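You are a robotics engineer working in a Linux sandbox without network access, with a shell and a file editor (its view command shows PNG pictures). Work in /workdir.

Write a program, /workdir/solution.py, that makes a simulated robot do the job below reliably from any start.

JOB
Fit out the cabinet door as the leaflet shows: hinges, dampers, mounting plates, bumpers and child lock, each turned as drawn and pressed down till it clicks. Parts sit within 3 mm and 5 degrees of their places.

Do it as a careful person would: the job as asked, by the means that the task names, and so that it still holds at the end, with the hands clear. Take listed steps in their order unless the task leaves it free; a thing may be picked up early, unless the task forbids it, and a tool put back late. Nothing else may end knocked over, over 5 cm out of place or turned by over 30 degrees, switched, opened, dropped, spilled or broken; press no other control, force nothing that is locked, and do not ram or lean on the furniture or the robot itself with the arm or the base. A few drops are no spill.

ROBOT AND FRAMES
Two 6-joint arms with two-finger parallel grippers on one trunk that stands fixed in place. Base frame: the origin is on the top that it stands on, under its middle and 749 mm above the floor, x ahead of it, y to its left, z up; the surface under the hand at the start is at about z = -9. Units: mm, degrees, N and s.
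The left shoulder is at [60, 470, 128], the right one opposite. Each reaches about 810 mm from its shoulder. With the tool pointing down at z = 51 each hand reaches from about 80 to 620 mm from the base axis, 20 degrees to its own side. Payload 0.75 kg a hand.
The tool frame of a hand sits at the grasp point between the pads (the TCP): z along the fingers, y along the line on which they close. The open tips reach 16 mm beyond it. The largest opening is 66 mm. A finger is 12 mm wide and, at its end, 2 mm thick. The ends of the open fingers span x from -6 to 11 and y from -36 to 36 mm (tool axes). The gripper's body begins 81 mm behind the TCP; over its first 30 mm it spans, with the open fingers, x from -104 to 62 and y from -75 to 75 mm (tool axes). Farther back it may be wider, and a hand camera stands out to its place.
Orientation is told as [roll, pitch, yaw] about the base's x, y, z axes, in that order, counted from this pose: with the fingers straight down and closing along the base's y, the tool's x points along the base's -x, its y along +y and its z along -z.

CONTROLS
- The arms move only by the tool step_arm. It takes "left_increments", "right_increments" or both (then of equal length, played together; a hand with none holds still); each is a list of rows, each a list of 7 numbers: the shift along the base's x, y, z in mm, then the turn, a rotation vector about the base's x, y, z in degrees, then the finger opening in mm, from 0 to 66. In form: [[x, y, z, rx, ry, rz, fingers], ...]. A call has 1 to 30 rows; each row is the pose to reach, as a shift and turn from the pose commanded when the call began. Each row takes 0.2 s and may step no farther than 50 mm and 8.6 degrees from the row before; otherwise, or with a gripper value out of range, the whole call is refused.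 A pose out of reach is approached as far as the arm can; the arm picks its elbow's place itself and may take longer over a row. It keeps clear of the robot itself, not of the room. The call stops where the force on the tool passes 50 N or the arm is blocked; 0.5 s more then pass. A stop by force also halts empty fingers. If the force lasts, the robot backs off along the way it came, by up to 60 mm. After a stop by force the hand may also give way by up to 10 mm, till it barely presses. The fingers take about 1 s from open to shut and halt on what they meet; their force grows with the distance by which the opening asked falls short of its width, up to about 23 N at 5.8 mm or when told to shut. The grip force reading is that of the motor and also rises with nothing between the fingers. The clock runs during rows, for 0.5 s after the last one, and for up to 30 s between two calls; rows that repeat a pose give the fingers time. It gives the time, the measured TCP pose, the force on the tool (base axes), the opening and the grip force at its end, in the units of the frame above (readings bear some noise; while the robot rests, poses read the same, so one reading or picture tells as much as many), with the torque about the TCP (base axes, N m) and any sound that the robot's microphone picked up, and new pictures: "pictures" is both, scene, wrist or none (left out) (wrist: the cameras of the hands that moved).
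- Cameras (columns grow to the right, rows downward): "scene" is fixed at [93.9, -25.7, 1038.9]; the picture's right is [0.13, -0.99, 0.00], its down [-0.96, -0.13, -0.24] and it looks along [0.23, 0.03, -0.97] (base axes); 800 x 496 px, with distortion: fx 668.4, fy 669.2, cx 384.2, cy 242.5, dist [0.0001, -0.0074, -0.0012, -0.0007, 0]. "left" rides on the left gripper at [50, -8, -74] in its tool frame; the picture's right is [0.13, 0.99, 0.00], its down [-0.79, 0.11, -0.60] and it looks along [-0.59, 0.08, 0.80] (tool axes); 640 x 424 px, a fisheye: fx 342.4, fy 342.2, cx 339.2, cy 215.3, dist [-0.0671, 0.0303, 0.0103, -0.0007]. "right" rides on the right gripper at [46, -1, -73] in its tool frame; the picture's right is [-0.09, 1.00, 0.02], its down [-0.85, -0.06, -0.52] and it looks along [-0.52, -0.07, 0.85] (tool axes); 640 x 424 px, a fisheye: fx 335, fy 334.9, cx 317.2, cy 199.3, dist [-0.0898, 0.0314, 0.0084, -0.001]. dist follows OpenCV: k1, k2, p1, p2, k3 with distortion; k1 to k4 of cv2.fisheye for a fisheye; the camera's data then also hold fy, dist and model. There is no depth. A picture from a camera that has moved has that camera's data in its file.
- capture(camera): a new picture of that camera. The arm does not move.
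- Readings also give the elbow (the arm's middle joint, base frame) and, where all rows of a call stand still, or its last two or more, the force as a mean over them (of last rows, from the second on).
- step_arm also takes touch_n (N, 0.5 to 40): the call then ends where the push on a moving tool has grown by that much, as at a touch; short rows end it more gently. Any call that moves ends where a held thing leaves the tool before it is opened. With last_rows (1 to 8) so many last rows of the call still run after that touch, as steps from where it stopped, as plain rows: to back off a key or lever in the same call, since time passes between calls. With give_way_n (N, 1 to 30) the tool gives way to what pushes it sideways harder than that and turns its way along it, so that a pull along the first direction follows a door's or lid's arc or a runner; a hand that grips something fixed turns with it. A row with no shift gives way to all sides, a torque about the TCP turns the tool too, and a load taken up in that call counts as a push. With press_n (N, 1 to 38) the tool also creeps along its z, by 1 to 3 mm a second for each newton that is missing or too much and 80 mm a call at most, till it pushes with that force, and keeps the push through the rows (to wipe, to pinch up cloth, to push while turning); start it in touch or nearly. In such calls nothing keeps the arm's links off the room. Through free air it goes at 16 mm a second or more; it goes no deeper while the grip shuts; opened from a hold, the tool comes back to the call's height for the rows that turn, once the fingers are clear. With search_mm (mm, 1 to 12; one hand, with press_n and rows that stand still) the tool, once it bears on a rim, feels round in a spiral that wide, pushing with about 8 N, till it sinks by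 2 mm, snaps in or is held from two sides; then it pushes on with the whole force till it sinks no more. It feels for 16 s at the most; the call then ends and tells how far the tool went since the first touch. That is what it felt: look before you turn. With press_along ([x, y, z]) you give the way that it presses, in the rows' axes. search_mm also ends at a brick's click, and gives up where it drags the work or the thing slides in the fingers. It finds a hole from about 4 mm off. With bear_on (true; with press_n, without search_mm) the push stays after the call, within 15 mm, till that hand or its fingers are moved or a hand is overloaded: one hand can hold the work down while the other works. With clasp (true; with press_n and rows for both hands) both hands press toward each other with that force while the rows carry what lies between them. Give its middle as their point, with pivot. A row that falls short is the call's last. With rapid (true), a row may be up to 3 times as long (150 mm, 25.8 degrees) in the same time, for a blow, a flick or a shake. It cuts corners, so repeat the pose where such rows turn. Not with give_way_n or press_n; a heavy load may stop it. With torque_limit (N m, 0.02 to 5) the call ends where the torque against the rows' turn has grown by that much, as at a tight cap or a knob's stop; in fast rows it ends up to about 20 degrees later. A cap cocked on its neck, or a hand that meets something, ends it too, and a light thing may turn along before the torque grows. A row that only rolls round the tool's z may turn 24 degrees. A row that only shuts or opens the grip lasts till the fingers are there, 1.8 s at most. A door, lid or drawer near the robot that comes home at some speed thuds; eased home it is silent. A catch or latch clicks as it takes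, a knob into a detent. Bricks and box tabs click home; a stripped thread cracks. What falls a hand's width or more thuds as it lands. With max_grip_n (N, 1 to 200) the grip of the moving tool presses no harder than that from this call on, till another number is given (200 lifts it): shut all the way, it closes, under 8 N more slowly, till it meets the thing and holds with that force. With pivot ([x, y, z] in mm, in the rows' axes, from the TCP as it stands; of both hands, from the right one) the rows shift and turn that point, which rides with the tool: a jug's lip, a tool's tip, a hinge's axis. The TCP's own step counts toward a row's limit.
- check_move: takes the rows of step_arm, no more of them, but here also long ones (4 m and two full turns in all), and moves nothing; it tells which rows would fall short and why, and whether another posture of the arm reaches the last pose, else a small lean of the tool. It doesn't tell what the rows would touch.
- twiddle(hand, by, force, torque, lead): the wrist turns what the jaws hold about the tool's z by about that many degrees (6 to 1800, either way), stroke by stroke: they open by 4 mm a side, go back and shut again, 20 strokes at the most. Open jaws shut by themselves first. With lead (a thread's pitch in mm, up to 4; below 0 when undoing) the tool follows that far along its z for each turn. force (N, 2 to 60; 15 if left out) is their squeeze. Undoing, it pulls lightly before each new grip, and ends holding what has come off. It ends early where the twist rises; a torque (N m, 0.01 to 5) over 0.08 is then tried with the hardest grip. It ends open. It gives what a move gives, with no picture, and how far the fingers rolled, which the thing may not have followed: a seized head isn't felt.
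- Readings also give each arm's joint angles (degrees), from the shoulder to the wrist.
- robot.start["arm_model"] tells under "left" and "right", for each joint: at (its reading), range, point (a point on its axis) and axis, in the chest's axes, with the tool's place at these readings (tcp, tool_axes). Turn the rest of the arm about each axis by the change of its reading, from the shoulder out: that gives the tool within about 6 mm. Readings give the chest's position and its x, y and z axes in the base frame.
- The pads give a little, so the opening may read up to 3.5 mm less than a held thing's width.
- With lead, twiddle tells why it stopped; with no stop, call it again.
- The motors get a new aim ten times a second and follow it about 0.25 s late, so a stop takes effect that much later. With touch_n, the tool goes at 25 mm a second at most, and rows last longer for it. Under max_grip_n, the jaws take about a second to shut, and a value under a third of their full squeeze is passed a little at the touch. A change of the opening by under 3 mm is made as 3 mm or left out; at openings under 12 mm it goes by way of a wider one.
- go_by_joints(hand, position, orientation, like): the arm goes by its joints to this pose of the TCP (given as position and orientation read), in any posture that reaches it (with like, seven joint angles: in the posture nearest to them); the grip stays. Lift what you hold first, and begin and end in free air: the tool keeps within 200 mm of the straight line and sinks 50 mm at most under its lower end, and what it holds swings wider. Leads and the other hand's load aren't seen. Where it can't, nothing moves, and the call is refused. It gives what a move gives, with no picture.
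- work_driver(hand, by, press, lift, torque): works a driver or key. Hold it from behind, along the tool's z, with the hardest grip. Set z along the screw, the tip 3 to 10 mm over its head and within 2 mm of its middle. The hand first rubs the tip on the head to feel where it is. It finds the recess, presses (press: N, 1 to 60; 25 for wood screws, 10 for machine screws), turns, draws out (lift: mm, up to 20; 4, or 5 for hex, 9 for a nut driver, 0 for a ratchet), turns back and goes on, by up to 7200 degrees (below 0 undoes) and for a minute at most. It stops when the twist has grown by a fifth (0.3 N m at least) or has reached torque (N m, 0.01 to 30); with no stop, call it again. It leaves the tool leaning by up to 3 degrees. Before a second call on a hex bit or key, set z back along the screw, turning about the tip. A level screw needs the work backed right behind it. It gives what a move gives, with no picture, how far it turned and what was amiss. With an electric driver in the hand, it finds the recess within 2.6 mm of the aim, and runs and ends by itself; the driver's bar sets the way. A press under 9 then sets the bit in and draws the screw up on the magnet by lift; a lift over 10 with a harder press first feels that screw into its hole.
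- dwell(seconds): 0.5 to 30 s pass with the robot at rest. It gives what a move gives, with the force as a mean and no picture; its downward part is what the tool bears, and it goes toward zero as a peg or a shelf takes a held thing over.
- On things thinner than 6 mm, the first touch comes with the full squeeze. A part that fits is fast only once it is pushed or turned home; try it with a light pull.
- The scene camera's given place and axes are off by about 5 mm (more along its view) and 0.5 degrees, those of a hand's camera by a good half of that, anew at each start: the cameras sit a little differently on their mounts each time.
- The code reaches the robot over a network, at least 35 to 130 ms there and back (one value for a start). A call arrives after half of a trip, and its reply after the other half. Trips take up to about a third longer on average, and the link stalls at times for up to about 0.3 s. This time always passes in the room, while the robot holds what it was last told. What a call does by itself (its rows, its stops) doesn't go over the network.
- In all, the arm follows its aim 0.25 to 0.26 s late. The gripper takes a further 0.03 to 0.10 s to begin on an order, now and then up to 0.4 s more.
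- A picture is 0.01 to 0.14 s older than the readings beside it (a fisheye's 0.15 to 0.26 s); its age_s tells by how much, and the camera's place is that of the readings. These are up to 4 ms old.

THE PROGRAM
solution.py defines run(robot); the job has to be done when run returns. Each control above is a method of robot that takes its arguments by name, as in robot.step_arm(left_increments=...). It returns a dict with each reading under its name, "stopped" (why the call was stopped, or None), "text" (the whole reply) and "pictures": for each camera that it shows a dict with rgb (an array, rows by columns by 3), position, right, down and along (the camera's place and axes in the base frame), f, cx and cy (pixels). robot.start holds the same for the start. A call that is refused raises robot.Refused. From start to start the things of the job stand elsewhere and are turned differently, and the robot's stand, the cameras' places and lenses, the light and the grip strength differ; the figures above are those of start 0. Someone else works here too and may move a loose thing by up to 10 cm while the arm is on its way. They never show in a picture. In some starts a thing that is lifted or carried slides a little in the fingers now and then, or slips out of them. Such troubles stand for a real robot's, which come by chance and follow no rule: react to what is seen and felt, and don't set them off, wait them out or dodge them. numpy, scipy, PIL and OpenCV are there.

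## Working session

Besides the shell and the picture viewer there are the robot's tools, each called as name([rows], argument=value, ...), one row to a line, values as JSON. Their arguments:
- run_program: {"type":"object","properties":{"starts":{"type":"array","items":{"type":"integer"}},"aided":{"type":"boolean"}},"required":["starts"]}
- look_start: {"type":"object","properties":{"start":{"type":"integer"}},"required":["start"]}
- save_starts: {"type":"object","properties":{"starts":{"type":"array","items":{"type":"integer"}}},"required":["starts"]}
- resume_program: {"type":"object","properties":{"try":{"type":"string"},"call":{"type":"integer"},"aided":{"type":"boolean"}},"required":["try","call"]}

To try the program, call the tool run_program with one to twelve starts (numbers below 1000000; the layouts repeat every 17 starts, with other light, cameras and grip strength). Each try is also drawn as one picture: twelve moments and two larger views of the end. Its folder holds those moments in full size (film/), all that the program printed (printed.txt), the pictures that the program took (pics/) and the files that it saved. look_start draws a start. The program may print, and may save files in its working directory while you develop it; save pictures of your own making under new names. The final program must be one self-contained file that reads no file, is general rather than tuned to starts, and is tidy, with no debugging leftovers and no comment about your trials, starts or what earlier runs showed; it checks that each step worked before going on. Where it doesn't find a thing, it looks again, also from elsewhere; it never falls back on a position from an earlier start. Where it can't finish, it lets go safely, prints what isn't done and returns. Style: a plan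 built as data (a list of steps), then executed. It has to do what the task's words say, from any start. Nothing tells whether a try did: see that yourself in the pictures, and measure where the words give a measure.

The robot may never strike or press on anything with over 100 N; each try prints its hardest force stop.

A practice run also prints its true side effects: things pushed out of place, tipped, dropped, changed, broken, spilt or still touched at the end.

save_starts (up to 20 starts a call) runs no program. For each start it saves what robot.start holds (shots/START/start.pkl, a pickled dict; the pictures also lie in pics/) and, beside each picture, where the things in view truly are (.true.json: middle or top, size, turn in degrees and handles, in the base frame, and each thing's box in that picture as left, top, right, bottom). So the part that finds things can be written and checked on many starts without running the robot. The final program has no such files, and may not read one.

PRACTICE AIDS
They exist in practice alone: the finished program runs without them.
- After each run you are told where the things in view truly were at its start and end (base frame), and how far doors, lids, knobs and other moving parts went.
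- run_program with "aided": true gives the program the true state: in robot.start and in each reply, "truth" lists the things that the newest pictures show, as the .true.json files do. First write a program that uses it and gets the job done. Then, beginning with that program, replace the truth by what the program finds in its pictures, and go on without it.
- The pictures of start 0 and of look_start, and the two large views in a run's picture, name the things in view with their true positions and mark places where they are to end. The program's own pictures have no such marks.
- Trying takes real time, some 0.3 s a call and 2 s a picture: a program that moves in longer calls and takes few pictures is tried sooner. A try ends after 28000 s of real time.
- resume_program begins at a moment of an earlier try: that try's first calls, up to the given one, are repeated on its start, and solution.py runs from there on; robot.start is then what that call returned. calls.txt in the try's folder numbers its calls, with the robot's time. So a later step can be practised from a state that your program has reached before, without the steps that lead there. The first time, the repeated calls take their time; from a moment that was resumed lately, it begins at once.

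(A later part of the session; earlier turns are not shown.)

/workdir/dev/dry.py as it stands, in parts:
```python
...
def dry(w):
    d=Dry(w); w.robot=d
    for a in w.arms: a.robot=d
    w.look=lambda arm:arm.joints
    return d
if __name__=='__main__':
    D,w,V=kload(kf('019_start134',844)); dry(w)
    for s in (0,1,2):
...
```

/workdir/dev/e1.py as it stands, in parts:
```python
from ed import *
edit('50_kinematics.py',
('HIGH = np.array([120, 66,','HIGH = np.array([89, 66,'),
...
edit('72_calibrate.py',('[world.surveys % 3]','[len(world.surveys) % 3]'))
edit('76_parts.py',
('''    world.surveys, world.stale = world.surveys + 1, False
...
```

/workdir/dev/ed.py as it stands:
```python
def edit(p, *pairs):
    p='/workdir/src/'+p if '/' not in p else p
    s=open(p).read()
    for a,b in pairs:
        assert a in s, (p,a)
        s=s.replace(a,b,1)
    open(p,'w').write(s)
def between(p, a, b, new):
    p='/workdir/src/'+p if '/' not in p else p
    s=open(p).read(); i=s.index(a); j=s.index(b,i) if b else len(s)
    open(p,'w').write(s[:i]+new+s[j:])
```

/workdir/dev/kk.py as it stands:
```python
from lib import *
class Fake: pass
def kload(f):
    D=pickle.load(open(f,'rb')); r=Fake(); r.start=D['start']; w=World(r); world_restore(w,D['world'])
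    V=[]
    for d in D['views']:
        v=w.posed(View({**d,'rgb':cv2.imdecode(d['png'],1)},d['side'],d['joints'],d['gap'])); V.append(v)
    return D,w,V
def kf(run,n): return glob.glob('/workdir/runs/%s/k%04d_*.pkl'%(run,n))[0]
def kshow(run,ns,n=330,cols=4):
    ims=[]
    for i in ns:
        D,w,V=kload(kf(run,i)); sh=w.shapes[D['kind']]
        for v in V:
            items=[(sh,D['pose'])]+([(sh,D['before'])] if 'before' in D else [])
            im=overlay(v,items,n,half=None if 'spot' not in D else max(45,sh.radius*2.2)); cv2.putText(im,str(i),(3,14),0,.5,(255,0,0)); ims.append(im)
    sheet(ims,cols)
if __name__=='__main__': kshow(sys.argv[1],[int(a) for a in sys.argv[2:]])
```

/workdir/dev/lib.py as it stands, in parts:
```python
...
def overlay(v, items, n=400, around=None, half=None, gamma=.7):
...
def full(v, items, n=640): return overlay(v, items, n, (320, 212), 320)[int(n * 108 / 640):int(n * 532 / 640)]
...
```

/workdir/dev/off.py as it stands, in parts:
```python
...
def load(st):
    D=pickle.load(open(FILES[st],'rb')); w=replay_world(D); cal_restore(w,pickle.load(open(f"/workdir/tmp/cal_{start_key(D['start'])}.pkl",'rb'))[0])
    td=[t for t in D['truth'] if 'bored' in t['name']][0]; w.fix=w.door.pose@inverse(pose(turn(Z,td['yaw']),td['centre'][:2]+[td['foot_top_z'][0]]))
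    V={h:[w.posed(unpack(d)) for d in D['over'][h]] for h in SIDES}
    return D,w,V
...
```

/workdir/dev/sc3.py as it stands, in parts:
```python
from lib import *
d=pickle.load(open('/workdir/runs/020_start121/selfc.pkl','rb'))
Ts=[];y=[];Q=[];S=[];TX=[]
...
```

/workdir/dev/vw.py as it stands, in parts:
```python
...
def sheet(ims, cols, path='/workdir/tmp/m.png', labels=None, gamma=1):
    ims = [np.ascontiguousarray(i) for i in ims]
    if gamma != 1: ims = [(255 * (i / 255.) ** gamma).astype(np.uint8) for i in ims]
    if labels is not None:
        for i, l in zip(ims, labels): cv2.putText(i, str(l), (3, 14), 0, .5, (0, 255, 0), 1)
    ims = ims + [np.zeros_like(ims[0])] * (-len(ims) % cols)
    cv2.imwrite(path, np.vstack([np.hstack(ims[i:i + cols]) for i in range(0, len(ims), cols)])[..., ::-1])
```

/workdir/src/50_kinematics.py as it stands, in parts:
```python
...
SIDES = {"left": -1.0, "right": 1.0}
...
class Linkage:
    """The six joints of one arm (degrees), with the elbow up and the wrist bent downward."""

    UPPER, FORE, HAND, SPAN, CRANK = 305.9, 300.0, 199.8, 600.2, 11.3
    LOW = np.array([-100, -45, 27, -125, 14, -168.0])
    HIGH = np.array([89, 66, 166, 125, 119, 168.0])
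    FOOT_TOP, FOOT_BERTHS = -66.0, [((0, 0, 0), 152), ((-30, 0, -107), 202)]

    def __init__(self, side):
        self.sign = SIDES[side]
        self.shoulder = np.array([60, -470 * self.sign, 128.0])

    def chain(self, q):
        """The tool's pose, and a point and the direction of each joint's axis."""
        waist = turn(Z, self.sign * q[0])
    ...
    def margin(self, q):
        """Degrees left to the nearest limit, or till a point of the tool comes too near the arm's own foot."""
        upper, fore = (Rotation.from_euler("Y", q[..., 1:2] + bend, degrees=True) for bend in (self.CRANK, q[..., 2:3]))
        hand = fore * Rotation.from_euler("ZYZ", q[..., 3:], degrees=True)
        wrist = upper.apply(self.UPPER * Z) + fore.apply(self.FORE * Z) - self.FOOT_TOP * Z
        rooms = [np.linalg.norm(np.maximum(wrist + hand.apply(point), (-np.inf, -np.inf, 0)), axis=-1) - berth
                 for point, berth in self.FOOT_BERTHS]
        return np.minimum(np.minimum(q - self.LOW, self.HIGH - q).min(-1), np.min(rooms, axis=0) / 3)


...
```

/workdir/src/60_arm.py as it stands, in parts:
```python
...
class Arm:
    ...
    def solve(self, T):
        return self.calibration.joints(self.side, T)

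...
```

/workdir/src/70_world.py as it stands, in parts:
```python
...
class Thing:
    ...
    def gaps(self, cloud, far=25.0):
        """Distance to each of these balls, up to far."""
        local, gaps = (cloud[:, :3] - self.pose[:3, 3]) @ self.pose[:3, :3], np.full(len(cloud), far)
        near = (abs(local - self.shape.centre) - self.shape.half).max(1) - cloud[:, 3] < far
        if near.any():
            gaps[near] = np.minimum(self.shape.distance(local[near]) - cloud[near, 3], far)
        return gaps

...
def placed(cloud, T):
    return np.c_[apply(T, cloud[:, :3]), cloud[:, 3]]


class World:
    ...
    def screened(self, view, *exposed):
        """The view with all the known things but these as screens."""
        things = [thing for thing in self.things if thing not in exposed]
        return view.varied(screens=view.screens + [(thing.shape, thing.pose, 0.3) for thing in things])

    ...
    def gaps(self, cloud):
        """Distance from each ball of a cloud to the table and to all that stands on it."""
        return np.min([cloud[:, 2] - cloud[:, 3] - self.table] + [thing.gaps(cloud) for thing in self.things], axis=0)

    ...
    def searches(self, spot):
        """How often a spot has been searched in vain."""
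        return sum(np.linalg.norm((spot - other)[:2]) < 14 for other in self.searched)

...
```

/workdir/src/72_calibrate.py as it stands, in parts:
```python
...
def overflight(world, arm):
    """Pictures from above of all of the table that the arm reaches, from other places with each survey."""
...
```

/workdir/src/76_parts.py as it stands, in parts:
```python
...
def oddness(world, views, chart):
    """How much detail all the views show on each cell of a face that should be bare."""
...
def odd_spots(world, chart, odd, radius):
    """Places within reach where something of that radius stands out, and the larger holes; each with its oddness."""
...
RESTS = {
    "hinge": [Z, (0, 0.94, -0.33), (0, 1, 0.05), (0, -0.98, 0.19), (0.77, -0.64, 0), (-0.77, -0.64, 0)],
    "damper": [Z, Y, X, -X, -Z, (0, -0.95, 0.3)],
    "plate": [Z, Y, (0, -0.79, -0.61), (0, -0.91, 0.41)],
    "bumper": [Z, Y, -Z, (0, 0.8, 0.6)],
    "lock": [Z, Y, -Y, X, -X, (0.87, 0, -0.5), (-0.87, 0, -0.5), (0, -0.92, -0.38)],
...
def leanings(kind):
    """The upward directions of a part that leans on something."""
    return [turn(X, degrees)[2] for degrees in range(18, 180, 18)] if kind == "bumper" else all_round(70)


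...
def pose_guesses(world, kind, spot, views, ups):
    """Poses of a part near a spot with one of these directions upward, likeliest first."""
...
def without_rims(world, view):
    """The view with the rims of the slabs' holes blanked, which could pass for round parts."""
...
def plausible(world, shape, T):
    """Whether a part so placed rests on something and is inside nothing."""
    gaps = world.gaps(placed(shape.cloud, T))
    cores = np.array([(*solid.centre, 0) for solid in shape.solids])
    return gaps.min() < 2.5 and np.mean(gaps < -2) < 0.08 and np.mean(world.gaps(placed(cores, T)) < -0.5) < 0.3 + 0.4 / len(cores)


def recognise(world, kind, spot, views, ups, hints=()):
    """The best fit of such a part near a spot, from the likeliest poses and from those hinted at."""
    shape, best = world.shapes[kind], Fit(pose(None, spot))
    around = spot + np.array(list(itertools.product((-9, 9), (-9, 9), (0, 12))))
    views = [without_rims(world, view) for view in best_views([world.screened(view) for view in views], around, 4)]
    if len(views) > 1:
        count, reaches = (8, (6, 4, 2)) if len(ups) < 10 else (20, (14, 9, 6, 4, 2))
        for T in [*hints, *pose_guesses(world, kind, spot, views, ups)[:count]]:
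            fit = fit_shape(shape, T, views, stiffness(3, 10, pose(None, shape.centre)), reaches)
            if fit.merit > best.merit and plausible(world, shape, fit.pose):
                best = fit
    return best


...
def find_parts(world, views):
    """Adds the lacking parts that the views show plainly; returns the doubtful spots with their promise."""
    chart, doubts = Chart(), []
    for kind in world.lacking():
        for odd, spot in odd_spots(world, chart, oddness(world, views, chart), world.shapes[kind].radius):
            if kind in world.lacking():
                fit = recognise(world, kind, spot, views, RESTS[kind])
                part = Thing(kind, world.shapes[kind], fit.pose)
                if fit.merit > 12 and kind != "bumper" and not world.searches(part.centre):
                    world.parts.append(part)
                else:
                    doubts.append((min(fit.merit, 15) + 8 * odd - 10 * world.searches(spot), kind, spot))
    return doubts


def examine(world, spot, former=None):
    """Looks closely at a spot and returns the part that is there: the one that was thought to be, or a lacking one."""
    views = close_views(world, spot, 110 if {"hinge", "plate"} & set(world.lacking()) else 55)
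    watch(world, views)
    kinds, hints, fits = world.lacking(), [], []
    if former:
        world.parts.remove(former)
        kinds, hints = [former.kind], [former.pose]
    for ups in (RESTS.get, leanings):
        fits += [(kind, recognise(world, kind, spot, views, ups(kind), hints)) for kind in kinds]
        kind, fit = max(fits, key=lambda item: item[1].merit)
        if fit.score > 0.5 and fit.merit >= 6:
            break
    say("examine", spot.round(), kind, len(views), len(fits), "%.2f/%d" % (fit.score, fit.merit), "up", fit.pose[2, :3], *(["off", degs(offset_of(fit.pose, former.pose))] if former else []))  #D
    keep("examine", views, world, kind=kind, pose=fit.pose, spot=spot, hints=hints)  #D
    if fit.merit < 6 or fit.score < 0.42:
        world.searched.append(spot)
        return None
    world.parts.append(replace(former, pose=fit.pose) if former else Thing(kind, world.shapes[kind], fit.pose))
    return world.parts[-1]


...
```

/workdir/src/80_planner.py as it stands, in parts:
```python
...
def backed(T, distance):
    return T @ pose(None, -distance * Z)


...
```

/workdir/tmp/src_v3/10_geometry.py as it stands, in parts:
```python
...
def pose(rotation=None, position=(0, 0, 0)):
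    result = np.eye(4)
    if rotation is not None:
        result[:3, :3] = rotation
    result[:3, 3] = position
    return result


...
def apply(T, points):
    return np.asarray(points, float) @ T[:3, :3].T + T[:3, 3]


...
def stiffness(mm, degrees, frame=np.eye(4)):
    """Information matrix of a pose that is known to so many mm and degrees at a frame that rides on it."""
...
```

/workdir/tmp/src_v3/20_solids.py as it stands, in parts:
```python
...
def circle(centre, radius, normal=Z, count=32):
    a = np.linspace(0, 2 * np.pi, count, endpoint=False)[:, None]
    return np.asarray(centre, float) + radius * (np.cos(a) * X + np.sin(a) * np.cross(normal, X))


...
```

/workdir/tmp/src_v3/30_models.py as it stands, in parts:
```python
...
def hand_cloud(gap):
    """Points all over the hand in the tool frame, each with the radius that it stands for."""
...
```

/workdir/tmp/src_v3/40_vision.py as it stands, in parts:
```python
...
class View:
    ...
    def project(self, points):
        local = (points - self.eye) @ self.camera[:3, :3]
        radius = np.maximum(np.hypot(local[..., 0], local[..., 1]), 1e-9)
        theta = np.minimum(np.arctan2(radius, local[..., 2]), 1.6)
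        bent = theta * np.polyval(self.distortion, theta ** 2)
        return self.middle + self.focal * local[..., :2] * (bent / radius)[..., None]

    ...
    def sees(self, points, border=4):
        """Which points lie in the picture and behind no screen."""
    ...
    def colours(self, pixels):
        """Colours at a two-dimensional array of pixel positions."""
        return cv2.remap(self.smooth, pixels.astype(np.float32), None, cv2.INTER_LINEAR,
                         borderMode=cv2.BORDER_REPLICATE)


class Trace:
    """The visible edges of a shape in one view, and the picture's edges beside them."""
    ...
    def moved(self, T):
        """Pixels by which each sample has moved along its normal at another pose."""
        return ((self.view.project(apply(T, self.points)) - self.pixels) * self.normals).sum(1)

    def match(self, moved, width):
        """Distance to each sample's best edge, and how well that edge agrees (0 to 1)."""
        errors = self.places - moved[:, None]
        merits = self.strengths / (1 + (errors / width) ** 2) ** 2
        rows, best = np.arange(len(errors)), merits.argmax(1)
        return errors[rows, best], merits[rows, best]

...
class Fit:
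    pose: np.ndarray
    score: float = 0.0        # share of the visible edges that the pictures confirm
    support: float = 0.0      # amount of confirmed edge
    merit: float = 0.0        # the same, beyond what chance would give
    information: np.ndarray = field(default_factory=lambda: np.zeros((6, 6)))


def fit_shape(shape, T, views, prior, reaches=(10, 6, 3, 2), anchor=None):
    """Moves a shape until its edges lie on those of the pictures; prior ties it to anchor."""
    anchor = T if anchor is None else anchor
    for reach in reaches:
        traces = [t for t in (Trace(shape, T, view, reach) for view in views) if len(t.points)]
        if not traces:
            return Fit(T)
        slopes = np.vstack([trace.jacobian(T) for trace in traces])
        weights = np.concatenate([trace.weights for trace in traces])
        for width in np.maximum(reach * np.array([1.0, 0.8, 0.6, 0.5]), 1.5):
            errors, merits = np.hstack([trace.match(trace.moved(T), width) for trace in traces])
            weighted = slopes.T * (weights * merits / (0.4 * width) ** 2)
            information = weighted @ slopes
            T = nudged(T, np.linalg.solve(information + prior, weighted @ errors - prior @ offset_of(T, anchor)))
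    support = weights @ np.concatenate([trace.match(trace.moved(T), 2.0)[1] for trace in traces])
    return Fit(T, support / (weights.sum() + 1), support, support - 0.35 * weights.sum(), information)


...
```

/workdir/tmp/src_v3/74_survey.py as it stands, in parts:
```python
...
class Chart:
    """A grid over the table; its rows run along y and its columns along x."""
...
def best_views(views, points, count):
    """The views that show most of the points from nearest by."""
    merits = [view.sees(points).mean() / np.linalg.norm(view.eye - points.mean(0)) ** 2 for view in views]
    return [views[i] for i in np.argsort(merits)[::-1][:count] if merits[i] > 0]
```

```bash
cd /workdir/dev && export OMP_NUM_THREADS=1 OPENBLAS_NUM_THREADS=1 && python3 - <<'E'
from ed import *
edit('50_kinematics.py',('[((0, 0, 0), 152), ((-30, 0, -107), 202)]','[((0, 0, 200), 152), ((-30, 0, 93), 202)]'),('a point of the tool comes','a point of the hand comes'))
from lib import *
d=pickle.load(open('/workdir/runs/020_start121/selfc.pkl','rb'))
for s in SIDES:
    L=Linkage(s); Q=np.array([q for a,q,t in d if a==s]); y=np.array(['body' in t for a,q,t in d if a==s]); m=L.margin(Q)
    print(m.shape,m[y].max(),(m[~y]<0).sum())
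from dry import *
D,w,V=kload(kf('019_start134',844)); dry(w)
for s in (0,1,2):
    w.surveys=[[]]*s
    for a in w.arms:
        Q=np.array(overflight(w,a)); print(s,a.side,len(Q),a.linkage.margin(Q).round())
E
ls ../runs/019_start131/*survey*; cd ..; ./lg 019_start131 | grep -E 'examine|lacking|TROUBLE' | sed -n '1,8p;22,70p' | cut -c1-90
```

```text
(700,) -1.3224265816941074 104
(700,) -1.2795052698415266 77
0 left 14 [ 0.  0.  0. 22. 22. 22.  9.  7. 29. 29. 29. 22. 22.  9.]
0 right 14 [ 0.  0.  0. 25. 25. 25.  9.  7. 32. 32. 32. 22. 22.  9.]
1 left 13 [ 0.  0.  0. 22. 22. 22.  0. 27. 29. 29. 22. 22.  1.]
1 right 12 [ 0.  0.  0. 25. 25. 25. 27. 32. 32. 22. 22.  1.]
2 left 14 [ 0.  0.  0. 22. 22. 22. 17. 15. 29. 29. 29. 22. 22. 17.]
2 right 14 [ 0.  0.  0. 25. 25. 25. 17. 15. 32. 32. 32. 22. 22. 17.]
../runs/019_start131/k0149_survey.pkl
../runs/019_start131/k1096_survey.pkl
../runs/019_start131/k1298_survey.pkl
../runs/019_start131/k1499_survey.pkl
../runs/019_start131/k1686_survey.pkl
../runs/019_start131/k1887_survey.pkl
../runs/019_start131/k2085_survey.pkl
 253 164 examine [424 350 0.] bumper 4 2 0.55/21 up [0 1 -0.1] 
 288 180 examine [516 -178 0.] damper 4 4 0.49/31 up [0 -1 0.3] 
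 315 193 examine [324 -128 0.] bumper 4 2 0.39/3 up [0 1 -0.] 
 338 207 examine [356 -252 25.] bumper 4 2 0.40/2 up [-0.1 0.8 0.6] 
 357 220 examine [286 -242 25.] bumper 4 2 0.00/0 up [0 0 1.] 
 390 236 examine [282 310 25.] bumper 4 2 0.00/0 up [0 0 1.] 
 412 250 examine [280 400 25.] bumper 4 2 0.43/3 up [0 0.8 0.6] 
 434 263 examine [638 412 0.] bumper 4 2 0.00/0 up [0 0 1.] 
1334 912 examine [530 -12 68.] plate 4 1 0.53/41 up [0 0 1.] off [0.3 -2.6 -2.8 -1.8 0.6 1
1390 946 examine [424 345 2.] bumper 4 1 0.59/27 up [-0.1 1 0 ] off [0 0 -0.1 -0.7 0.4 -4.
1467 1002 examine [283 183 18.] bumper 4 1 0.78/37 up [0 0 1.] off [0 -0.2 -0.7 -0.7 0.8 -
1615 1110 examine [462 196 22.] bumper 4 2 0.00/0 up [0 0 1.] 
1644 1125 examine [280 -558 0.] bumper 4 2 0.00/0 up [0 0 1.] 
1675 1139 examine [470 232 0.] bumper 4 2 0.00/0 up [0 0 1.] 
1703 1153 examine [358 -32 17.] bumper 4 2 0.00/0 up [0 0 1.] 
1726 1166 examine [284 -578 0.] bumper 4 2 0.00/0 up [0 0 1.] 
1749 1179 examine [458 -18 17.] bumper 4 2 0.00/0 up [0 0 1.] 
1779 1194 examine [276 206 0.] bumper 4 2 0.00/0 up [0 0 1.] 
1807 1209 examine [351 -173 25.] bumper 4 2 0.34/0 up [0 0.8 0.6] 
1807 1209 lacking ['bumper'] 
1807 1209 TROUBLE no bumper is to be seen 
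1947 1311 examine [490 580 0.] bumper 4 2 0.00/0 up [0 0 1.] 
1970 1326 examine [406 272 0.] bumper 4 2 0.00/0 up [0 0 1.] 
1988 1339 examine [283 292 25.] bumper 4 2 0.00/0 up [0 0 1.] 
2012 1353 examine [426 -218 25.] bumper 4 2 0.00/0 up [0 0 1.] 
2040 1367 examine [353 345 25.] bumper 4 2 0.00/0 up [0 0 1.] 
2061 1380 examine [532 492 0.] bumper 4 2 0.00/0 up [0 0 1.] 
2084 1393 examine [446 228 0.] bumper 4 2 0.00/0 up [0 0 1.] 
2116 1409 examine [258 -136 0.] bumper 4 2 0.00/0 up [0 0 1.] 
2116 1409 lacking ['bumper'] 
2116 1409 TROUBLE no bumper is to be seen 
2258 1513 examine [292 384 25.] bumper 4 2 0.35/0 up [0.1 0.3 1 ] 
2277 1526 examine [376 442 0.] bumper 4 2 0.00/0 up [0 0 1.] 
2302 1540 examine [486 186 22.] bumper 4 2 0.00/0 up [0 0 1.] 
2330 1553 examine [356 -252 25.] bumper 4 2 0.39/2 up [0 1 -0.] 
2348 1566 examine [324 -128 0.] bumper 4 2 0.42/7 up [0.1 1 0 ] 
2378 1581 examine [280 400 25.] bumper 4 2 0.00/0 up [0 0 1.] 
2398 1593 examine [638 412 0.] bumper 4 2 0.00/0 up [0 0 1.] 
2418 1606 examine [276 206 0.] bumper 4 2 0.00/0 up [0 0 1.] 
2418 1606 lacking ['bumper'] 
2418 1606 TROUBLE no bumper is to be seen 
2548 1702 examine [446 -88 0.] bumper 4 2 0.00/0 up [0 0 1.] 
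2578 1717 examine [484 18 22.] bumper 4 2 0.00/0 up [0 0 1.] 
2607 1732 examine [284 -244 25.] bumper 4 2 0.00/0 up [0 0 1.] 
2626 1744 examine [280 -558 0.] bumper 4 2 0.00/0 up [0 0 1.] 
2648 1757 examine [356 -32 17.] bumper 4 2 0.00/0 up [0 0 1.] 
2668 1771 examine [351 -173 25.] bumper 4 2 0.00/0 up [0 0 1.] 
2684 1783 examine [426 -218 25.] bumper 4 2 0.00/0 up [0 0 1.] 
2714 1797 examine [283 293 25.] bumper 4 2 0.00/0 up [0 0 1.] 
2714 1797 lacking ['bumper'] 
2714 1797 TROUBLE no bumper is to be seen 
2856 1901 examine [364 216 0.] bumper 4 2 0.00/0 up [0 0 1.] 
2882 1914 examine [296 -90 0.] bumper 4 2 0.00/0 up [0 0 1.] 
2913 1929 examine [484 588 0.] bumper 4 2 0.00/0 up [0 0 1.] 
2933 1941 examine [406 268 0.] bumper 4 2 0.00/0 up [0 0 1.] 
2961 1955 examine [260 -136 0.] bumper 4 2 0.00/0 up [0 0 1.] 
2987 1969 examine [480 232 0.] bumper 4 2 0.00/0 up [0 0 1.] 
```

```bash
cd /workdir/dev && export OMP_NUM_THREADS=1 OPENBLAS_NUM_THREADS=1 && python3 - <<'E'
from kk import *
ims=[]
for n in (193,207,250):
    D,w,V=kload(kf('019_start131',n))
    for v in V: ims.append(overlay(w.screened(v),[(w.shapes['bumper'],D['pose'])],300,half=50))
    if n==193: print([ (t['name'],t.get('centre'),t.get('foot_top_z')) for t in D['truth'] if 'bumper' in t['name']], D['pose'].round(2), w.table)
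sheet(ims,4)
E
```

```text
[('door bumper', [430.0, 346.0, 1.0], [-6.0, 9.0]), ('door bumper', [333.0, -126.0, 1.0], [-6.0, 9.0])] [[  -0.68    0.02    0.74  325.35]
 [   0.74    0.01    0.68 -127.79]
 [   0.01    1.     -0.02    1.17]
 [   0.      0.      0.      1.  ]] -5.602610644361324
```

View /workdir/tmp/m.png

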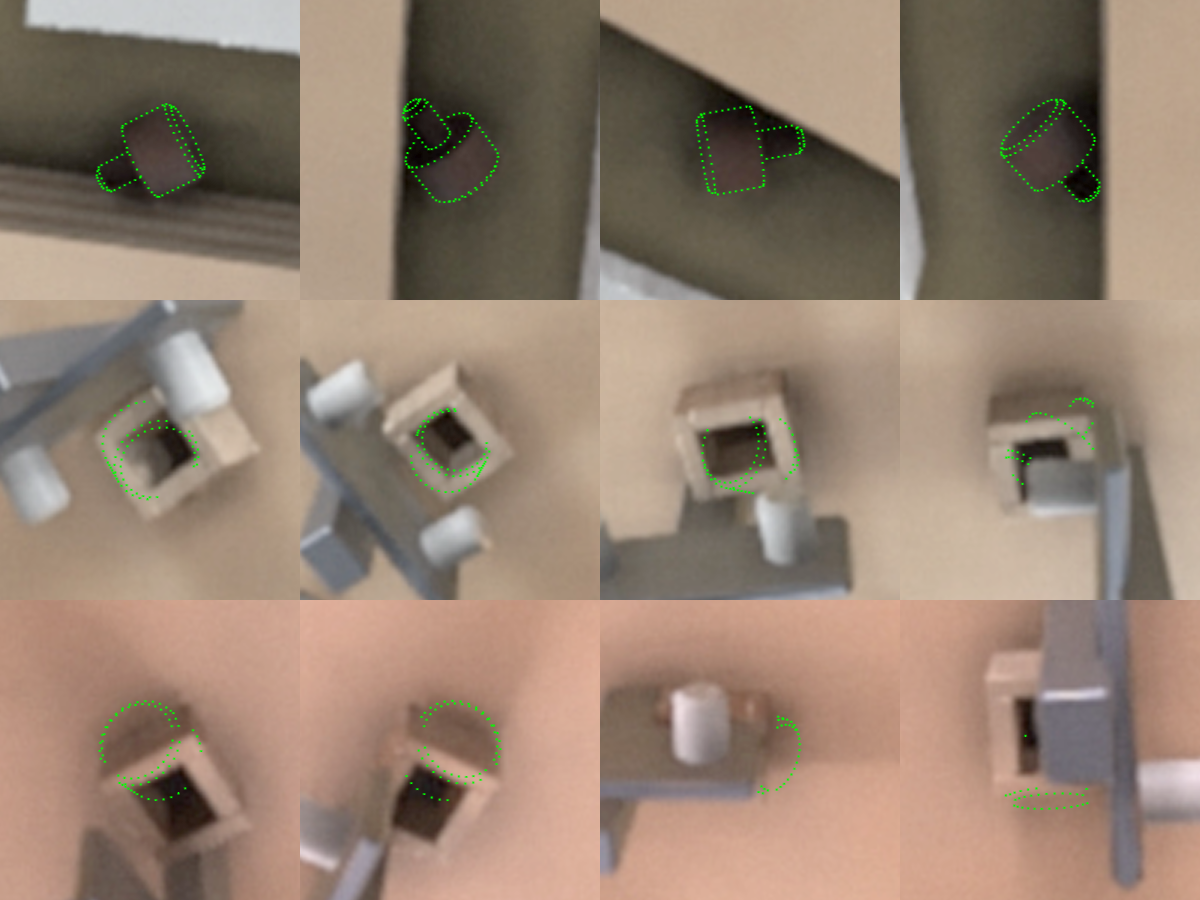

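```bash
cd /workdir/dev && export OMP_NUM_THREADS=1 OPENBLAS_NUM_THREADS=1 && nproc && cat > b7.py <<'E'
from kk import *
from multiprocessing import Pool
NAMES=dict(bumper='bumper',damper='damper',hinge='hinge',plate='plate',lock='lock')
def stats(shape,T,views):
    tr=[t for t in (Trace(shape,T,v,2) for v in views) if len(t.points)]
    if not tr: return None
    w=np.concatenate([t.weights for t in tr]); m=np.concatenate([t.match(t.moved(T),2.0)[1] for t in tr]); c=np.concatenate([t.contour for t in tr])
    col=[]
    for v in views:
        P=apply(T,shape.solids[0].centre+0.6*(shape.solids[0].points-shape.solids[0].centre)); P=P[v.sees(P)]
        if len(P): col.append(v.colours(v.project(P)[None])[0]/np.percentile(v.smooth[::4,::4],97,axis=(0,1)))
    return w,m,c,np.vstack(col) if col else np.ones((1,3))
def job(f):
    try: D,w,V=kload(f)
    except Exception as e: return None
    kind=D['kind']
    if kind not in('bumper','damper'): return None
    spot=D['spot']; shape=w.shapes[kind]
    around = spot + np.array(list(itertools.product((-9, 9), (-9, 9), (0, 12))))
    views = [without_rims(w, view) for view in best_views([w.screened(view) for view in V], around, 4)]
    if len(views)<2: return None
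    tr=[np.array(t['centre']) for t in D['truth'] if kind in t['name']]
    out=[]
    for ups in (RESTS[kind],leanings(kind))[:1+(kind=='bumper')]:
        count, reaches = (8, (6, 4, 2))
        for T in [*D.get('hints',[]),*pose_guesses(w, kind, spot, views, ups)[:count]]:
            fit = fit_shape(shape, T, views, stiffness(3, 10, pose(None, shape.centre)), reaches)
            if plausible(w,shape,fit.pose) and (s:=stats(shape,fit.pose,views)):
                c=apply(fit.pose,shape.centre); out.append((min([np.linalg.norm(c-t) for t in tr]+[99]),fit.pose,s))
    return f,kind,min([np.linalg.norm((spot-t)[:2]) for t in tr]+[99]),out
F=sorted(glob.glob('/workdir/runs/01[789]_*/k*_examine.pkl')); print(len(F))
with Pool() as p: R=[r for r in p.map(job,F,1) if r]
pickle.dump(R,open('/workdir/tmp/b7.pkl','wb')); print(len(R))
E
time python3 b7.py
```

```text
1
357
170
real	1m43.593s
user	3m22.984s
sys	0m1.749s
```

```bash
cd /workdir/dev && export OMP_NUM_THREADS=1 OPENBLAS_NUM_THREADS=1 && cat > b8.py <<'E'
from lib import *
R=pickle.load(open('/workdir/tmp/b7.pkl','rb'))
def mk(g,base): 
    def f(s):
        w,m,c,col=s; sup=w@g(m); return sup/(w.sum()+1), sup-base*w.sum()
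    return f
M={'plain':mk(lambda m:m,.35),'clip.5':mk(lambda m:np.minimum(m/.5,1),.5),'ramp':mk(lambda m:np.clip((m-.08)/.25,0,1),.55)}
for kind in('bumper','damper'):
  for name,f in M.items():
    Tt=[];Ff=[]
    for fn,k,d,out in R:
        if k!=kind or not out: continue
        b=max(out,key=lambda o:f(o[2])[1]); sc=f(b[2]); col=b[2][3]
        (Tt if b[0]<10 else Ff).append((round(sc[0],2),round(sc[1]),round(float(np.percentile(col.mean(1),85)),2),fn.split('start')[1][:9]))
    print(kind,name,len(Tt),len(Ff)); print('  T',' '.join('%.2f/%d/%.2f:%s'%x for x in sorted(Tt)[:7])); print('  F',' '.join('%.2f/%d/%.2f:%s'%x for x in sorted(Ff)[::-1][:7]))
  print(np.sort([t[2] for t in Tt])[-12:]); print(' '.join('%.2f/%d/%.2f'%x[:3] for x in sorted(Ff,key=lambda x:x[2])[:16]))
E
python3 b8.py
```

```text
bumper plain 52 51
  T 0.38/4/0.21:131/k0193 0.42/8/0.20:131/k1566 0.45/10/0.21:131/k2139 0.46/10/0.20:131/k2152 0.46/12/0.19:122/k0187 0.51/17/0.19:122/k1088 0.53/19/0.21:135/k0171
  F 0.43/2/0.53:127/k0198 0.40/2/0.36:131/k0207 0.39/3/0.67:122/k0174 0.39/2/0.25:134/k0175 0.38/2/0.37:131/k0250 0.36/1/0.92:131/k1553 0.35/1/0.59:131/k1513
bumper clip.5 52 51
  T 0.59/10/0.21:131/k0193 0.63/13/0.20:131/k1566 0.66/15/0.20:131/k2152 0.66/17/0.21:131/k2139 0.67/19/0.19:122/k0187 0.70/9/0.29:127/k0215 0.72/10/0.37:127/k1101
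  F 0.65/4/0.53:127/k0198 0.63/4/0.46:122/k0174 0.61/4/0.25:134/k0175 0.59/4/0.36:131/k0207 0.58/3/0.37:131/k0250 0.55/3/0.89:131/k1513 0.54/2/0.26:131/k1771
bumper ramp 52 51
  T 0.63/8/0.21:131/k0193 0.66/11/0.20:131/k1566 0.69/13/0.20:131/k2152 0.70/16/0.21:131/k2139 0.70/17/0.19:122/k0187 0.72/8/0.29:127/k0215 0.74/9/0.37:127/k1101
  F 0.75/4/0.62:131/k0207 0.69/4/0.53:127/k0198 0.66/3/0.46:122/k0174 0.64/4/0.25:134/k0175 0.61/3/0.89:131/k1513 0.61/3/0.37:131/k0250 0.58/2/0.26:131/k1771
[0.39 0.39 0.4  0.4  0.4  0.41 0.42 0.42 0.43 0.46 0.47 0.56]
0.53/0/0.16 0.49/-3/0.21 0.49/-1/0.22 0.35/-18/0.24 0.53/0/0.25 0.46/-2/0.25 0.64/4/0.25 0.58/2/0.26 0.53/0/0.27 0.35/-14/0.36 0.37/-13/0.36 0.61/3/0.37 0.28/-21/0.37 0.37/-16/0.38 0.36/-16/0.39 0.41/-12/0.40
damper plain 62 2
  T 0.45/12/0.38:127/k0641 0.45/14/0.64:122/k0630 0.46/15/0.39:127/k0784 0.47/14/0.76:122/k0773 0.47/16/0.56:131/k0718 0.47/29/0.57:122/k0662 0.48/29/0.56:131/k0659
  F 0.15/-34/0.63:137/k0351 0.12/-35/0.66:106/k0774
damper clip.5 62 2
  T 0.65/21/0.65:122/k0630 0.68/20/0.76:122/k0773 0.68/26/0.55:131/k0718 0.69/22/0.38:127/k0641 0.70/27/0.47:131/k0628 0.70/28/0.39:127/k0784 0.71/19/0.45:106/k0555
  F 0.29/-42/0.68:137/k0351 0.21/-44/0.66:106/k0774
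damper ramp 62 2
  T 0.69/19/0.65:122/k0630 0.71/19/0.76:122/k0773 0.73/25/0.56:131/k0718 0.74/21/0.38:127/k0641 0.74/25/0.47:131/k0628 0.74/25/0.58:104/k0609 0.75/18/0.45:106/k0555
  F 0.30/-51/0.68:137/k0351 0.19/-54/0.66:106/k0774
[0.59 0.6  0.6  0.6  0.61 0.61 0.63 0.64 0.65 0.69 0.71 0.76]
0.19/-54/0.66 0.30/-51/0.68
```

```bash
cd /workdir/dev && export OMP_NUM_THREADS=1 OPENBLAS_NUM_THREADS=1 && python3 - <<'E'
from ed import *
edit('40_vision.py',
('''    information: np.ndarray = field''','''    evidence: float = 0.0     # the same again, with faint edges counting as much as strong ones
    information: np.ndarray = field'''),
('''    support = weights @ np.concatenate([trace.match(trace.moved(T), 2.0)[1] for trace in traces])
    return Fit(T, support / (weights.sum() + 1), support, support - 0.35 * weights.sum(), information)
''','''    merits = np.concatenate([trace.match(trace.moved(T), 2.0)[1] for trace in traces])
    support, evidence = weights @ merits, weights @ np.minimum(2 * merits - 0.5, 0.5)
    return Fit(T, support / (weights.sum() + 1), support, support - 0.35 * weights.sum(), evidence, information)
'''))
edit('76_parts.py',
('if fit.merit > best.merit and plausible','if fit.merit + fit.evidence > best.merit + best.evidence and plausible'),
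('    if fit.merit < 6 or fit.score < 0.42:','    if fit.evidence < 6 or fit.score < (0.33 if kind == "bumper" else 0.41):'),
('kind, fit = max(fits, key=lambda item: item[1].merit)','kind, fit = max(fits, key=lambda item: item[1].merit + item[1].evidence)'),
('len(fits), "%.2f/%d" % (fit.score, fit.merit)','len(fits), "%.2f/%d/%d" % (fit.score, fit.merit, fit.evidence)'))
E
cat > b9.py <<'E'
from kk import *
ims=[]
for n in (149,1096,1298,1499,1686,1887):
    D,w,V=kload(kf('019_start131',n)); ch=Chart(); odd=oddness(w,V,ch)
    sp=odd_spots(w,ch,odd,w.shapes['bumper'].radius)
    print(n,' '.join('%.2f(%d,%d)'%(m,*p[:2]) for m,p in sp[:12]))
    f=recognise(w,'bumper',np.array([325,-128,0.]),V,RESTS['bumper']); print('   ',f.score,f.merit,f.evidence,f.pose[:3,3])
    im=cv2.applyColorMap((np.clip(odd,0,1.2)*212).astype(np.uint8),cv2.COLORMAP_INFERNO)[...,::-1].copy(); cv2.circle(im,(162,231),12,(0,255,0)); ims.append(im)
sheet(ims[:4],4)
E
python3 b9.py
```

```text
149 0.95(424,350) 0.84(324,-128) 0.82(290,-266) 0.78(374,-274) 0.75(442,-206) 0.74(290,288) 0.70(342,322) 0.67(284,304) 0.65(416,-244) 0.63(278,358) 0.60(514,-178) 0.59(638,412)
    0.37884667548390316 1.7378261854949777 4.015194812987711 [ 325.92 -127.59    0.54]
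1096 0.98(358,-254) 0.74(322,-130) 0.64(280,-558) 0.53(472,232) 0.52(458,-18) 0.52(284,-578) 0.51(280,398) 0.51(358,-32) 0.50(288,-242) 0.50(462,198) 0.50(638,412) 0.49(276,206)
    0.400529924408949 2.5217341446289314 3.7254162861784765 [ 325.24 -128.2     1.14]
1298 0.90(358,-252) 0.84(284,-244) 0.82(324,-130) 0.59(358,-32) 0.56(638,414) 0.54(280,206) 0.53(406,272) 0.52(532,492) 0.52(490,580) 0.49(446,228) 0.48(418,222) 0.48(450,-120)
    0.43191033851784166 4.558510570298047 7.60800702743071 [ 325.16 -127.75    1.74]
1499 0.84(356,-252) 0.76(322,-128) 0.69(280,400) 0.59(638,412) 0.51(480,232) 0.51(276,206) 0.51(282,-242) 0.51(406,272) 0.48(376,442) 0.47(486,186) 0.46(252,-136) 0.45(638,-558)
    0.39345841325456204 2.390756498058934 4.249702777722762 [ 326.02 -126.81   -0.38]
1686 0.92(360,-254) 0.81(322,-128) 0.65(286,-244) 0.65(638,408) 0.65(280,-558) 0.55(356,-32) 0.53(444,-88) 0.50(484,18) 0.49(280,400) 0.49(456,-18) 0.49(450,230) 0.48(258,-136)
    0.37635901872785293 1.5393175752829116 3.276845624644905 [ 325.83 -127.6     1.18]
1887 0.82(358,-252) 0.81(324,-128) 0.75(284,-244) 0.72(484,588) 0.56(638,414) 0.56(358,-32) 0.54(406,268) 0.53(280,206) 0.53(480,232) 0.51(258,-136) 0.51(364,216) 0.50(314,210)
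    0.42353601193757684 4.1122471986274505 7.082942347072319 [ 325.31 -127.73    1.02]
```

View /workdir/tmp/m.png

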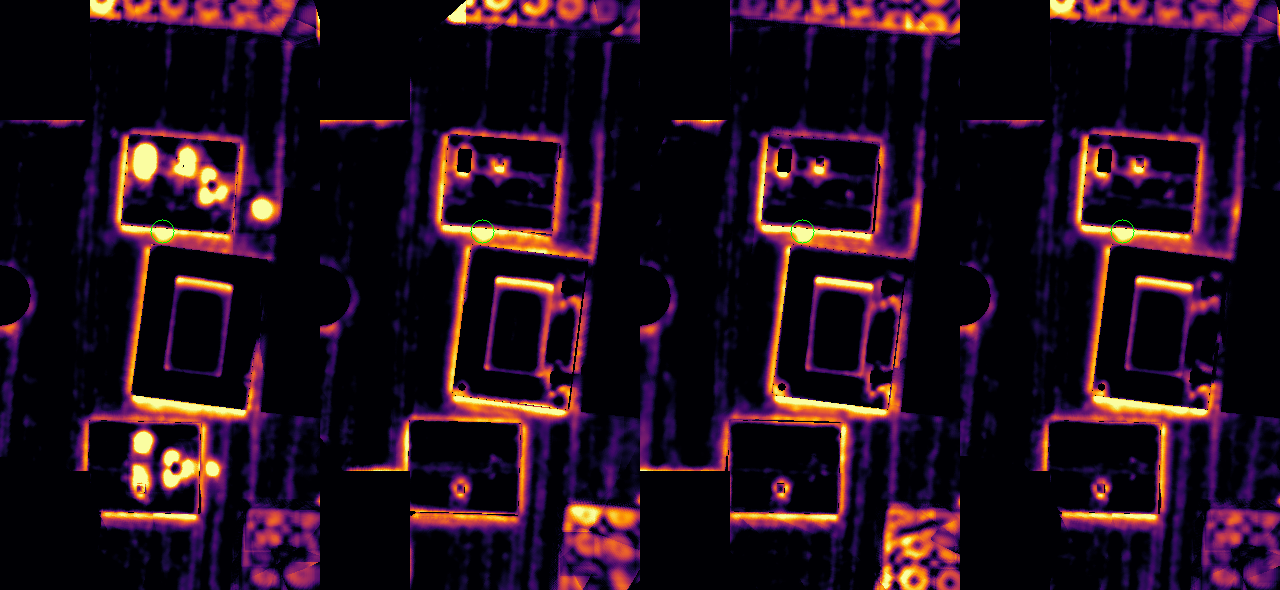

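```bash
cd /workdir/dev && python3 - <<'E'
from ed import *
edit('76_parts.py',('doubts.append((min(fit.merit, 15) + 8 * odd - 10 * world.searches(spot), kind, spot))','doubts.append((min(fit.evidence, 12) + 8 * odd - 5 * world.searches(spot), kind, spot))'))
E
cd ..; for r in 019_start122 019_start126 019_start127; do echo $r; ./lg $r | grep -B4 -A2 TROUBLE | cut -c1-130; done
```

```text
019_start122
 464 289 pick 0.58/35 [0.1 0 0 0 -0.1 0.1] 
 471 296 at [-0.5 0.6 0.8 -0.2 0.1 0.2] [-0.3 0.1 2.7] 
 473 297 shut [-0.5 0.6 0.8 -0.2 0.1 0.2] [-0.6 -0.9 1.4] gap 17.6/18.0 
 476 300 load 0.22/-25 0.33/-2 [3.6 1.1 0.1 0.8 -7.2 -0.6] gap 17.6 
 476 300 TROUBLE the hinge sits askew in the fingers 
 478 302 load 0.21/-27 0.33/-2 [3.6 1.1 0.1 0.9 -7.2 -0.5] gap 17.6 
 478 302 release L~19 > (315,40)up+0+0+1 t10^ o7 c0.2 | L18 t9^ o7 c0.2 > SEAT t9^ o7 c0.2 
019_start126
019_start127
 397 237 pick 0.64/38 [-0.2 0.3 0 -0.5 -0.3 -0.1] 
 405 244 at [0.6 -0.3 -0.3 0.1 0.1 0 ] [8.1 3.5 -0.8] 
 406 245 shut [0.1 -0.2 0.5 0.1 0 0.1] [10.3 4.2 0.4] gap 18.2/18.9 
 410 248 load 0.22/-21 0.29/-10 [-3.1 0.4 0 -0.2 1.3 0 ] gap 18.2 
 410 248 TROUBLE the hinge sits askew in the fingers 
 411 250 load 0.20/-25 0.34/-1 [3.8 -0.1 0.2 -1.3 -6.4 0.5] gap 18.2 
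 411 250 release R~19 > (456,-436)up+0+0+1 t20^ o7 c0.2 | R19 t19^ o7 c0.2 > SEAT t20^ o7 c0.3 
--
 467 283 pick 0.65/42 [0.2 0.2 0 -0.5 -0.1 0.1] 
 476 290 at [-0.4 -3 2.8 0.7 0.2 0.2] [2.2 -0.5 3.4] 
 477 291 shut [-0.9 -2.5 3.4 0.5 0.1 0.2] [2 -1 2.8] gap 18.2/18.9 
 481 294 load 0.13/-37 0.29/-9 [0.3 -0.7 0 -0.4 -7.6 0.5] gap 18.1 
 481 294 TROUBLE the hinge sits askew in the fingers 
 482 296 load 0.13/-38 0.30/-7 [0.2 -0.8 0 -0.5 -7.5 0.6] gap 18.1 
 482 296 release R~19 > (458,-440)up+0+0+1 t20^ o7 c0.2 | R19 t19^ o7 c0.2 > SEAT t20^ o7 c0.3 
--
1781 1107 pick 0.55/6 [0.1 0 0 0 0 0 ] 
1789 1114 at [0.8 0.6 0.3 -0.2 0.2 -0.2] [-0.6 -0.4 2.9] 
1790 1115 shut [2.2 0.3 1.3 -0.2 0.6 -0.1] [-2.1 -2.3 0.8] gap 12.3/14.6 
1793 1118 load 0.24/-2 0.64/8 [0.8 -0.2 0 -2.1 7.4 -2.1] gap 12.3 
1793 1118 TROUBLE the bumper has slid in the fingers 
1795 1120 load 0.65/8 0.65/8 still gap 12.3 
1795 1120 release R~13 > (378,70)up+0+1+0 t32^ o7 c2.1 | L15 t49v o7 c2.0 > SEAT t39^ o7 c1.0 
1803 1123 load 0.28/-1 0.58/6 [0 0 0 -1.1 0.1 -5.9] gap 12.3 
1803 1123 TROUBLE the bumper has slid in the fingers 
1805 1125 load 0.59/7 0.59/7 still gap 12.3 
1805 1125 release R~13 > (183,-119)up+0+1+0 t32^ o7 c1.9 | R15 t39v o7 c1.2 > SEAT t50^ o7 c1.8 
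--
2005 1254 pick 0.72/45 [-0.1 0.1 0 0.3 -0.3 -0.3] 
2013 1261 at [0.3 -0.4 -5 0 0.1 -0.1] [1.1 3.1 15 ] 
2019 1262 shut [0.5 -2.1 -5.4 0.3 -0.3 0.1] [1.8 2.6 17.2] gap 21.9/19.2 
2022 1265 load 0.15/-17 0.41/5 [-0.7 -0.8 0.2 1.5 9.6 -3.9] gap 16.5 
2022 1265 TROUBLE the lock has slid in the fingers 
2023 1267 load 0.42/6 0.48/13 [-1.5 0.5 -0.4 0.3 6.7 -3.4] gap 16.5 
2023 1267 TROUBLE the lock has slid in the fingers 
2025 1269 load 0.49/14 0.49/14 still gap 16.5 
2025 1269 release R~23 > (197,-114)up+0+1+0 t5 o7 c1.6 | R49 t49v o7 c1.6 > SEAT t40^ o7 c1.0 
2031 1272 load 0.39/4 0.45/9 [-0.4 -0.3 -0.1 -2.9 1.6 0.6] gap 16.5 
2035 1276 load 0.39/4 0.48/13 [2.7 0 0 1.7 -11.8 -0.1] gap 16.5 
2035 1276 TROUBLE the lock has slid in the fingers 
2037 1278 load 0.48/13 0.48/13 still gap 16.3 
2037 1278 release R~23 > (201,-120)up+0+1+0 t13^ o7 c1.7 | R49 t49v o7 c1.7 > SEAT t40^ o7 c1.1 
```

```bash
cd /workdir/dev && export OMP_NUM_THREADS=1 OPENBLAS_NUM_THREADS=1 && python3 - <<'E'
from kk import *
ims=[]
for run,n in (('019_start122',300),('019_start127',248),('019_start127',294),('019_start127',1254)):
    D,w,V=kload(kf(run,n)); sh=w.shapes[D['kind']]
    ims.append(overlay(V[0],[(sh,D.get('before',D['pose']))],420))
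    print([(t['name'],t.get('centre'),t.get('size'),t.get('tilt'),t.get('yaw')) for t in D['truth'] if D['kind'] in t['name']], apply(D.get('before',D['pose']),sh.centre))
sheet(ims,4)
E
cd ..; ./lg 019_start127 | awk '$1>1955 && $1<2015'
```

```text
[('cup hinge', [388.0, 294.0, 56.0], [63.0, 41.0, 78.0], 2, -104.0), ('cup hinge', [227.0, 144.0, 43.0], [63.0, 41.0, 78.0], 0, -3.0), ('hinge damper', [258.0, 188.0, 7.0], [24.0, 22.0, 27.0], 180, -2.0), ('hinge damper', [244.0, -351.0, 7.0], [24.0, 22.0, 27.0], 180, 3.0), ('first hinge board', [322.0, 308.0, 12.0], [182.0, 222.0, 36.0], 0, -103.0), ('second hinge board', [290.0, -228.0, 12.0], [182.0, 222.0, 36.0], 0, -84.0)] [390.45 290.58  79.62]
[('cup hinge', [396.0, 374.0, 48.0], [66.0, 43.0, 81.0], 1, -89.0), ('cup hinge', [416.0, -232.0, 60.0], [66.0, 43.0, 81.0], 1, -96.0), ('hinge damper', [463.0, 350.0, 5.0], [25.0, 23.0, 29.0], 90, -2.0), ('hinge damper', [302.0, -393.0, 3.0], [25.0, 23.0, 29.0], 73, -87.0), ('second hinge board', [347.0, -224.0, 12.0], [191.0, 233.0, 38.0], 0, -96.0), ('first hinge board', [325.0, 373.0, 12.0], [191.0, 233.0, 38.0], 0, -89.0)] [ 415.75 -237.9    80.95]
[('cup hinge', [396.0, 374.0, 48.0], [66.0, 43.0, 81.0], 1, -89.0), ('cup hinge', [464.0, -434.0, 45.0], [66.0, 43.0, 81.0], 0, 180.0), ('hinge damper', [463.0, 350.0, 5.0], [25.0, 23.0, 29.0], 90, -2.0), ('hinge damper', [302.0, -393.0, 3.0], [25.0, 23.0, 29.0], 73, -87.0), ('first hinge board', [325.0, 373.0, 12.0], [191.0, 233.0, 38.0], 0, -89.0), ('second hinge board', [347.0, -224.0, 12.0], [191.0, 233.0, 38.0], 0, -96.0)] [ 461.23 -435.37   67.98]
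[('child lock', [287.0, -336.0, 7.0], [49.0, 28.0, 53.0], 90, -128.0)] [ 285.64 -340.13    6.36]
1961 1231 press left tilt 0 [-0.2 0.4 0.4] [0 -2 14.3] clicks 1 {2:1.3 6:1.1 <heard: snap> 10:0.4}
1964 1233 ===== fit the child lock 
1988 1247 examine [286 -340 6.] lock 4 1 0.62/119 up [0 1 -0.] off [-0.1 0.3 -0.4 -0.4 1.1 -0.4] 
1988 1247 plan R~19 (298,-350)up+0+1+0 t20^ o7 c1.7 > (197,-114)up+0+1+0 t19^ o7 c1.7 | R49 t49v o7 c1.6 > SEAT t40^ o7 c1.0 
2005 1254 pick 0.72/45 [-0.1 0.1 0 0.3 -0.3 -0.3] 
2013 1261 at [0.3 -0.4 -5 0 0.1 -0.1] [1.1 3.1 15 ] 
```

View /workdir/tmp/m.png

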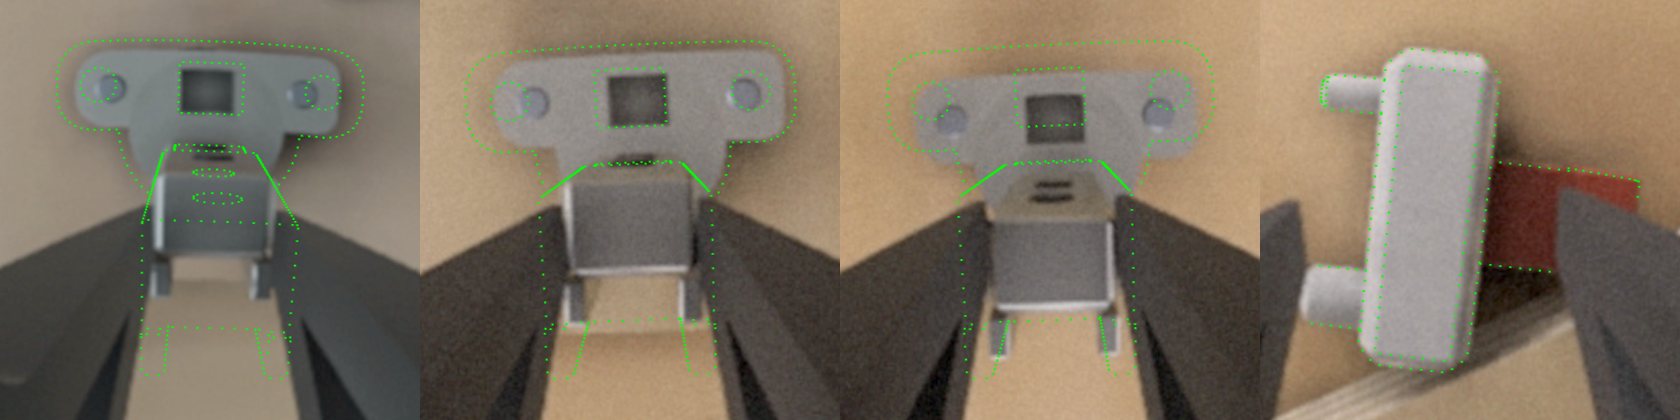

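```bash
cd /workdir/dev && export OMP_NUM_THREADS=1 OPENBLAS_NUM_THREADS=1 && python3 - <<'E'
from kk import *
D,w,V=kload(kf('019_start127',1254)); D2,w2,V2=kload(kf('019_start127',1265))
a=w2.arms[1]; P=D['pose']; G=a.grasp.pose; print(G.round(2))
part=[p for p in w.parts if p.kind=='lock'][0]
for d in (0,3,5,8):
    T=backed(P@G,d); c=placed(hand_cloud(33),T)
    print(d,[(t.kind,round(t.gaps(c).min(),1),hand_cloud(33)[t.gaps(c).argmin()].round()) for t in w.things if t.gaps(c).min()<15],(c[:,2]-c[:,3]).min()-w.table)
print(a.solve(P@G),a.linkage.margin(a.solve(P@G)))
sheet([full(V[0],[(t.shape,t.pose) for t in w.things if t.kind!='robot' and t.kind!='leaflet']),full(V2[0],[(part.shape,D2['before'])])],2)
E
```

```text
[[ 0.93  0.15  0.34  3.48]
 [ 0.34  0.01 -0.94 11.49]
 [-0.14  0.99 -0.04  9.27]
 [ 0.    0.    0.    1.  ]]
0 [('right board', np.float64(4.1), array([-10.,  29.,  -8.,   0.])), ('lock', np.float64(-1.0), array([-4., 17., 10.,  0.]))] 9.71057354061459
3 [('right board', np.float64(6.3), array([-10.,  29.,  -8.,   0.])), ('lock', np.float64(-0.7), array([-3., 17., 13.,  0.]))] 12.536513998646605
5 [('right board', np.float64(6.0), array([-9., 27., -4.,  0.])), ('lock', np.float64(-0.2), array([-2., 17., 16.,  0.]))] 14.420474304001281
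8 [('right board', np.float64(7.9), array([-9., 27., -4.,  0.])), ('lock', np.float64(1.7), array([-2., 17., 16.,  0.]))] 17.246414762033297
[ 34.6    8.49 125.61  -6.88  63.11 -20.6 ] [36.54]
```

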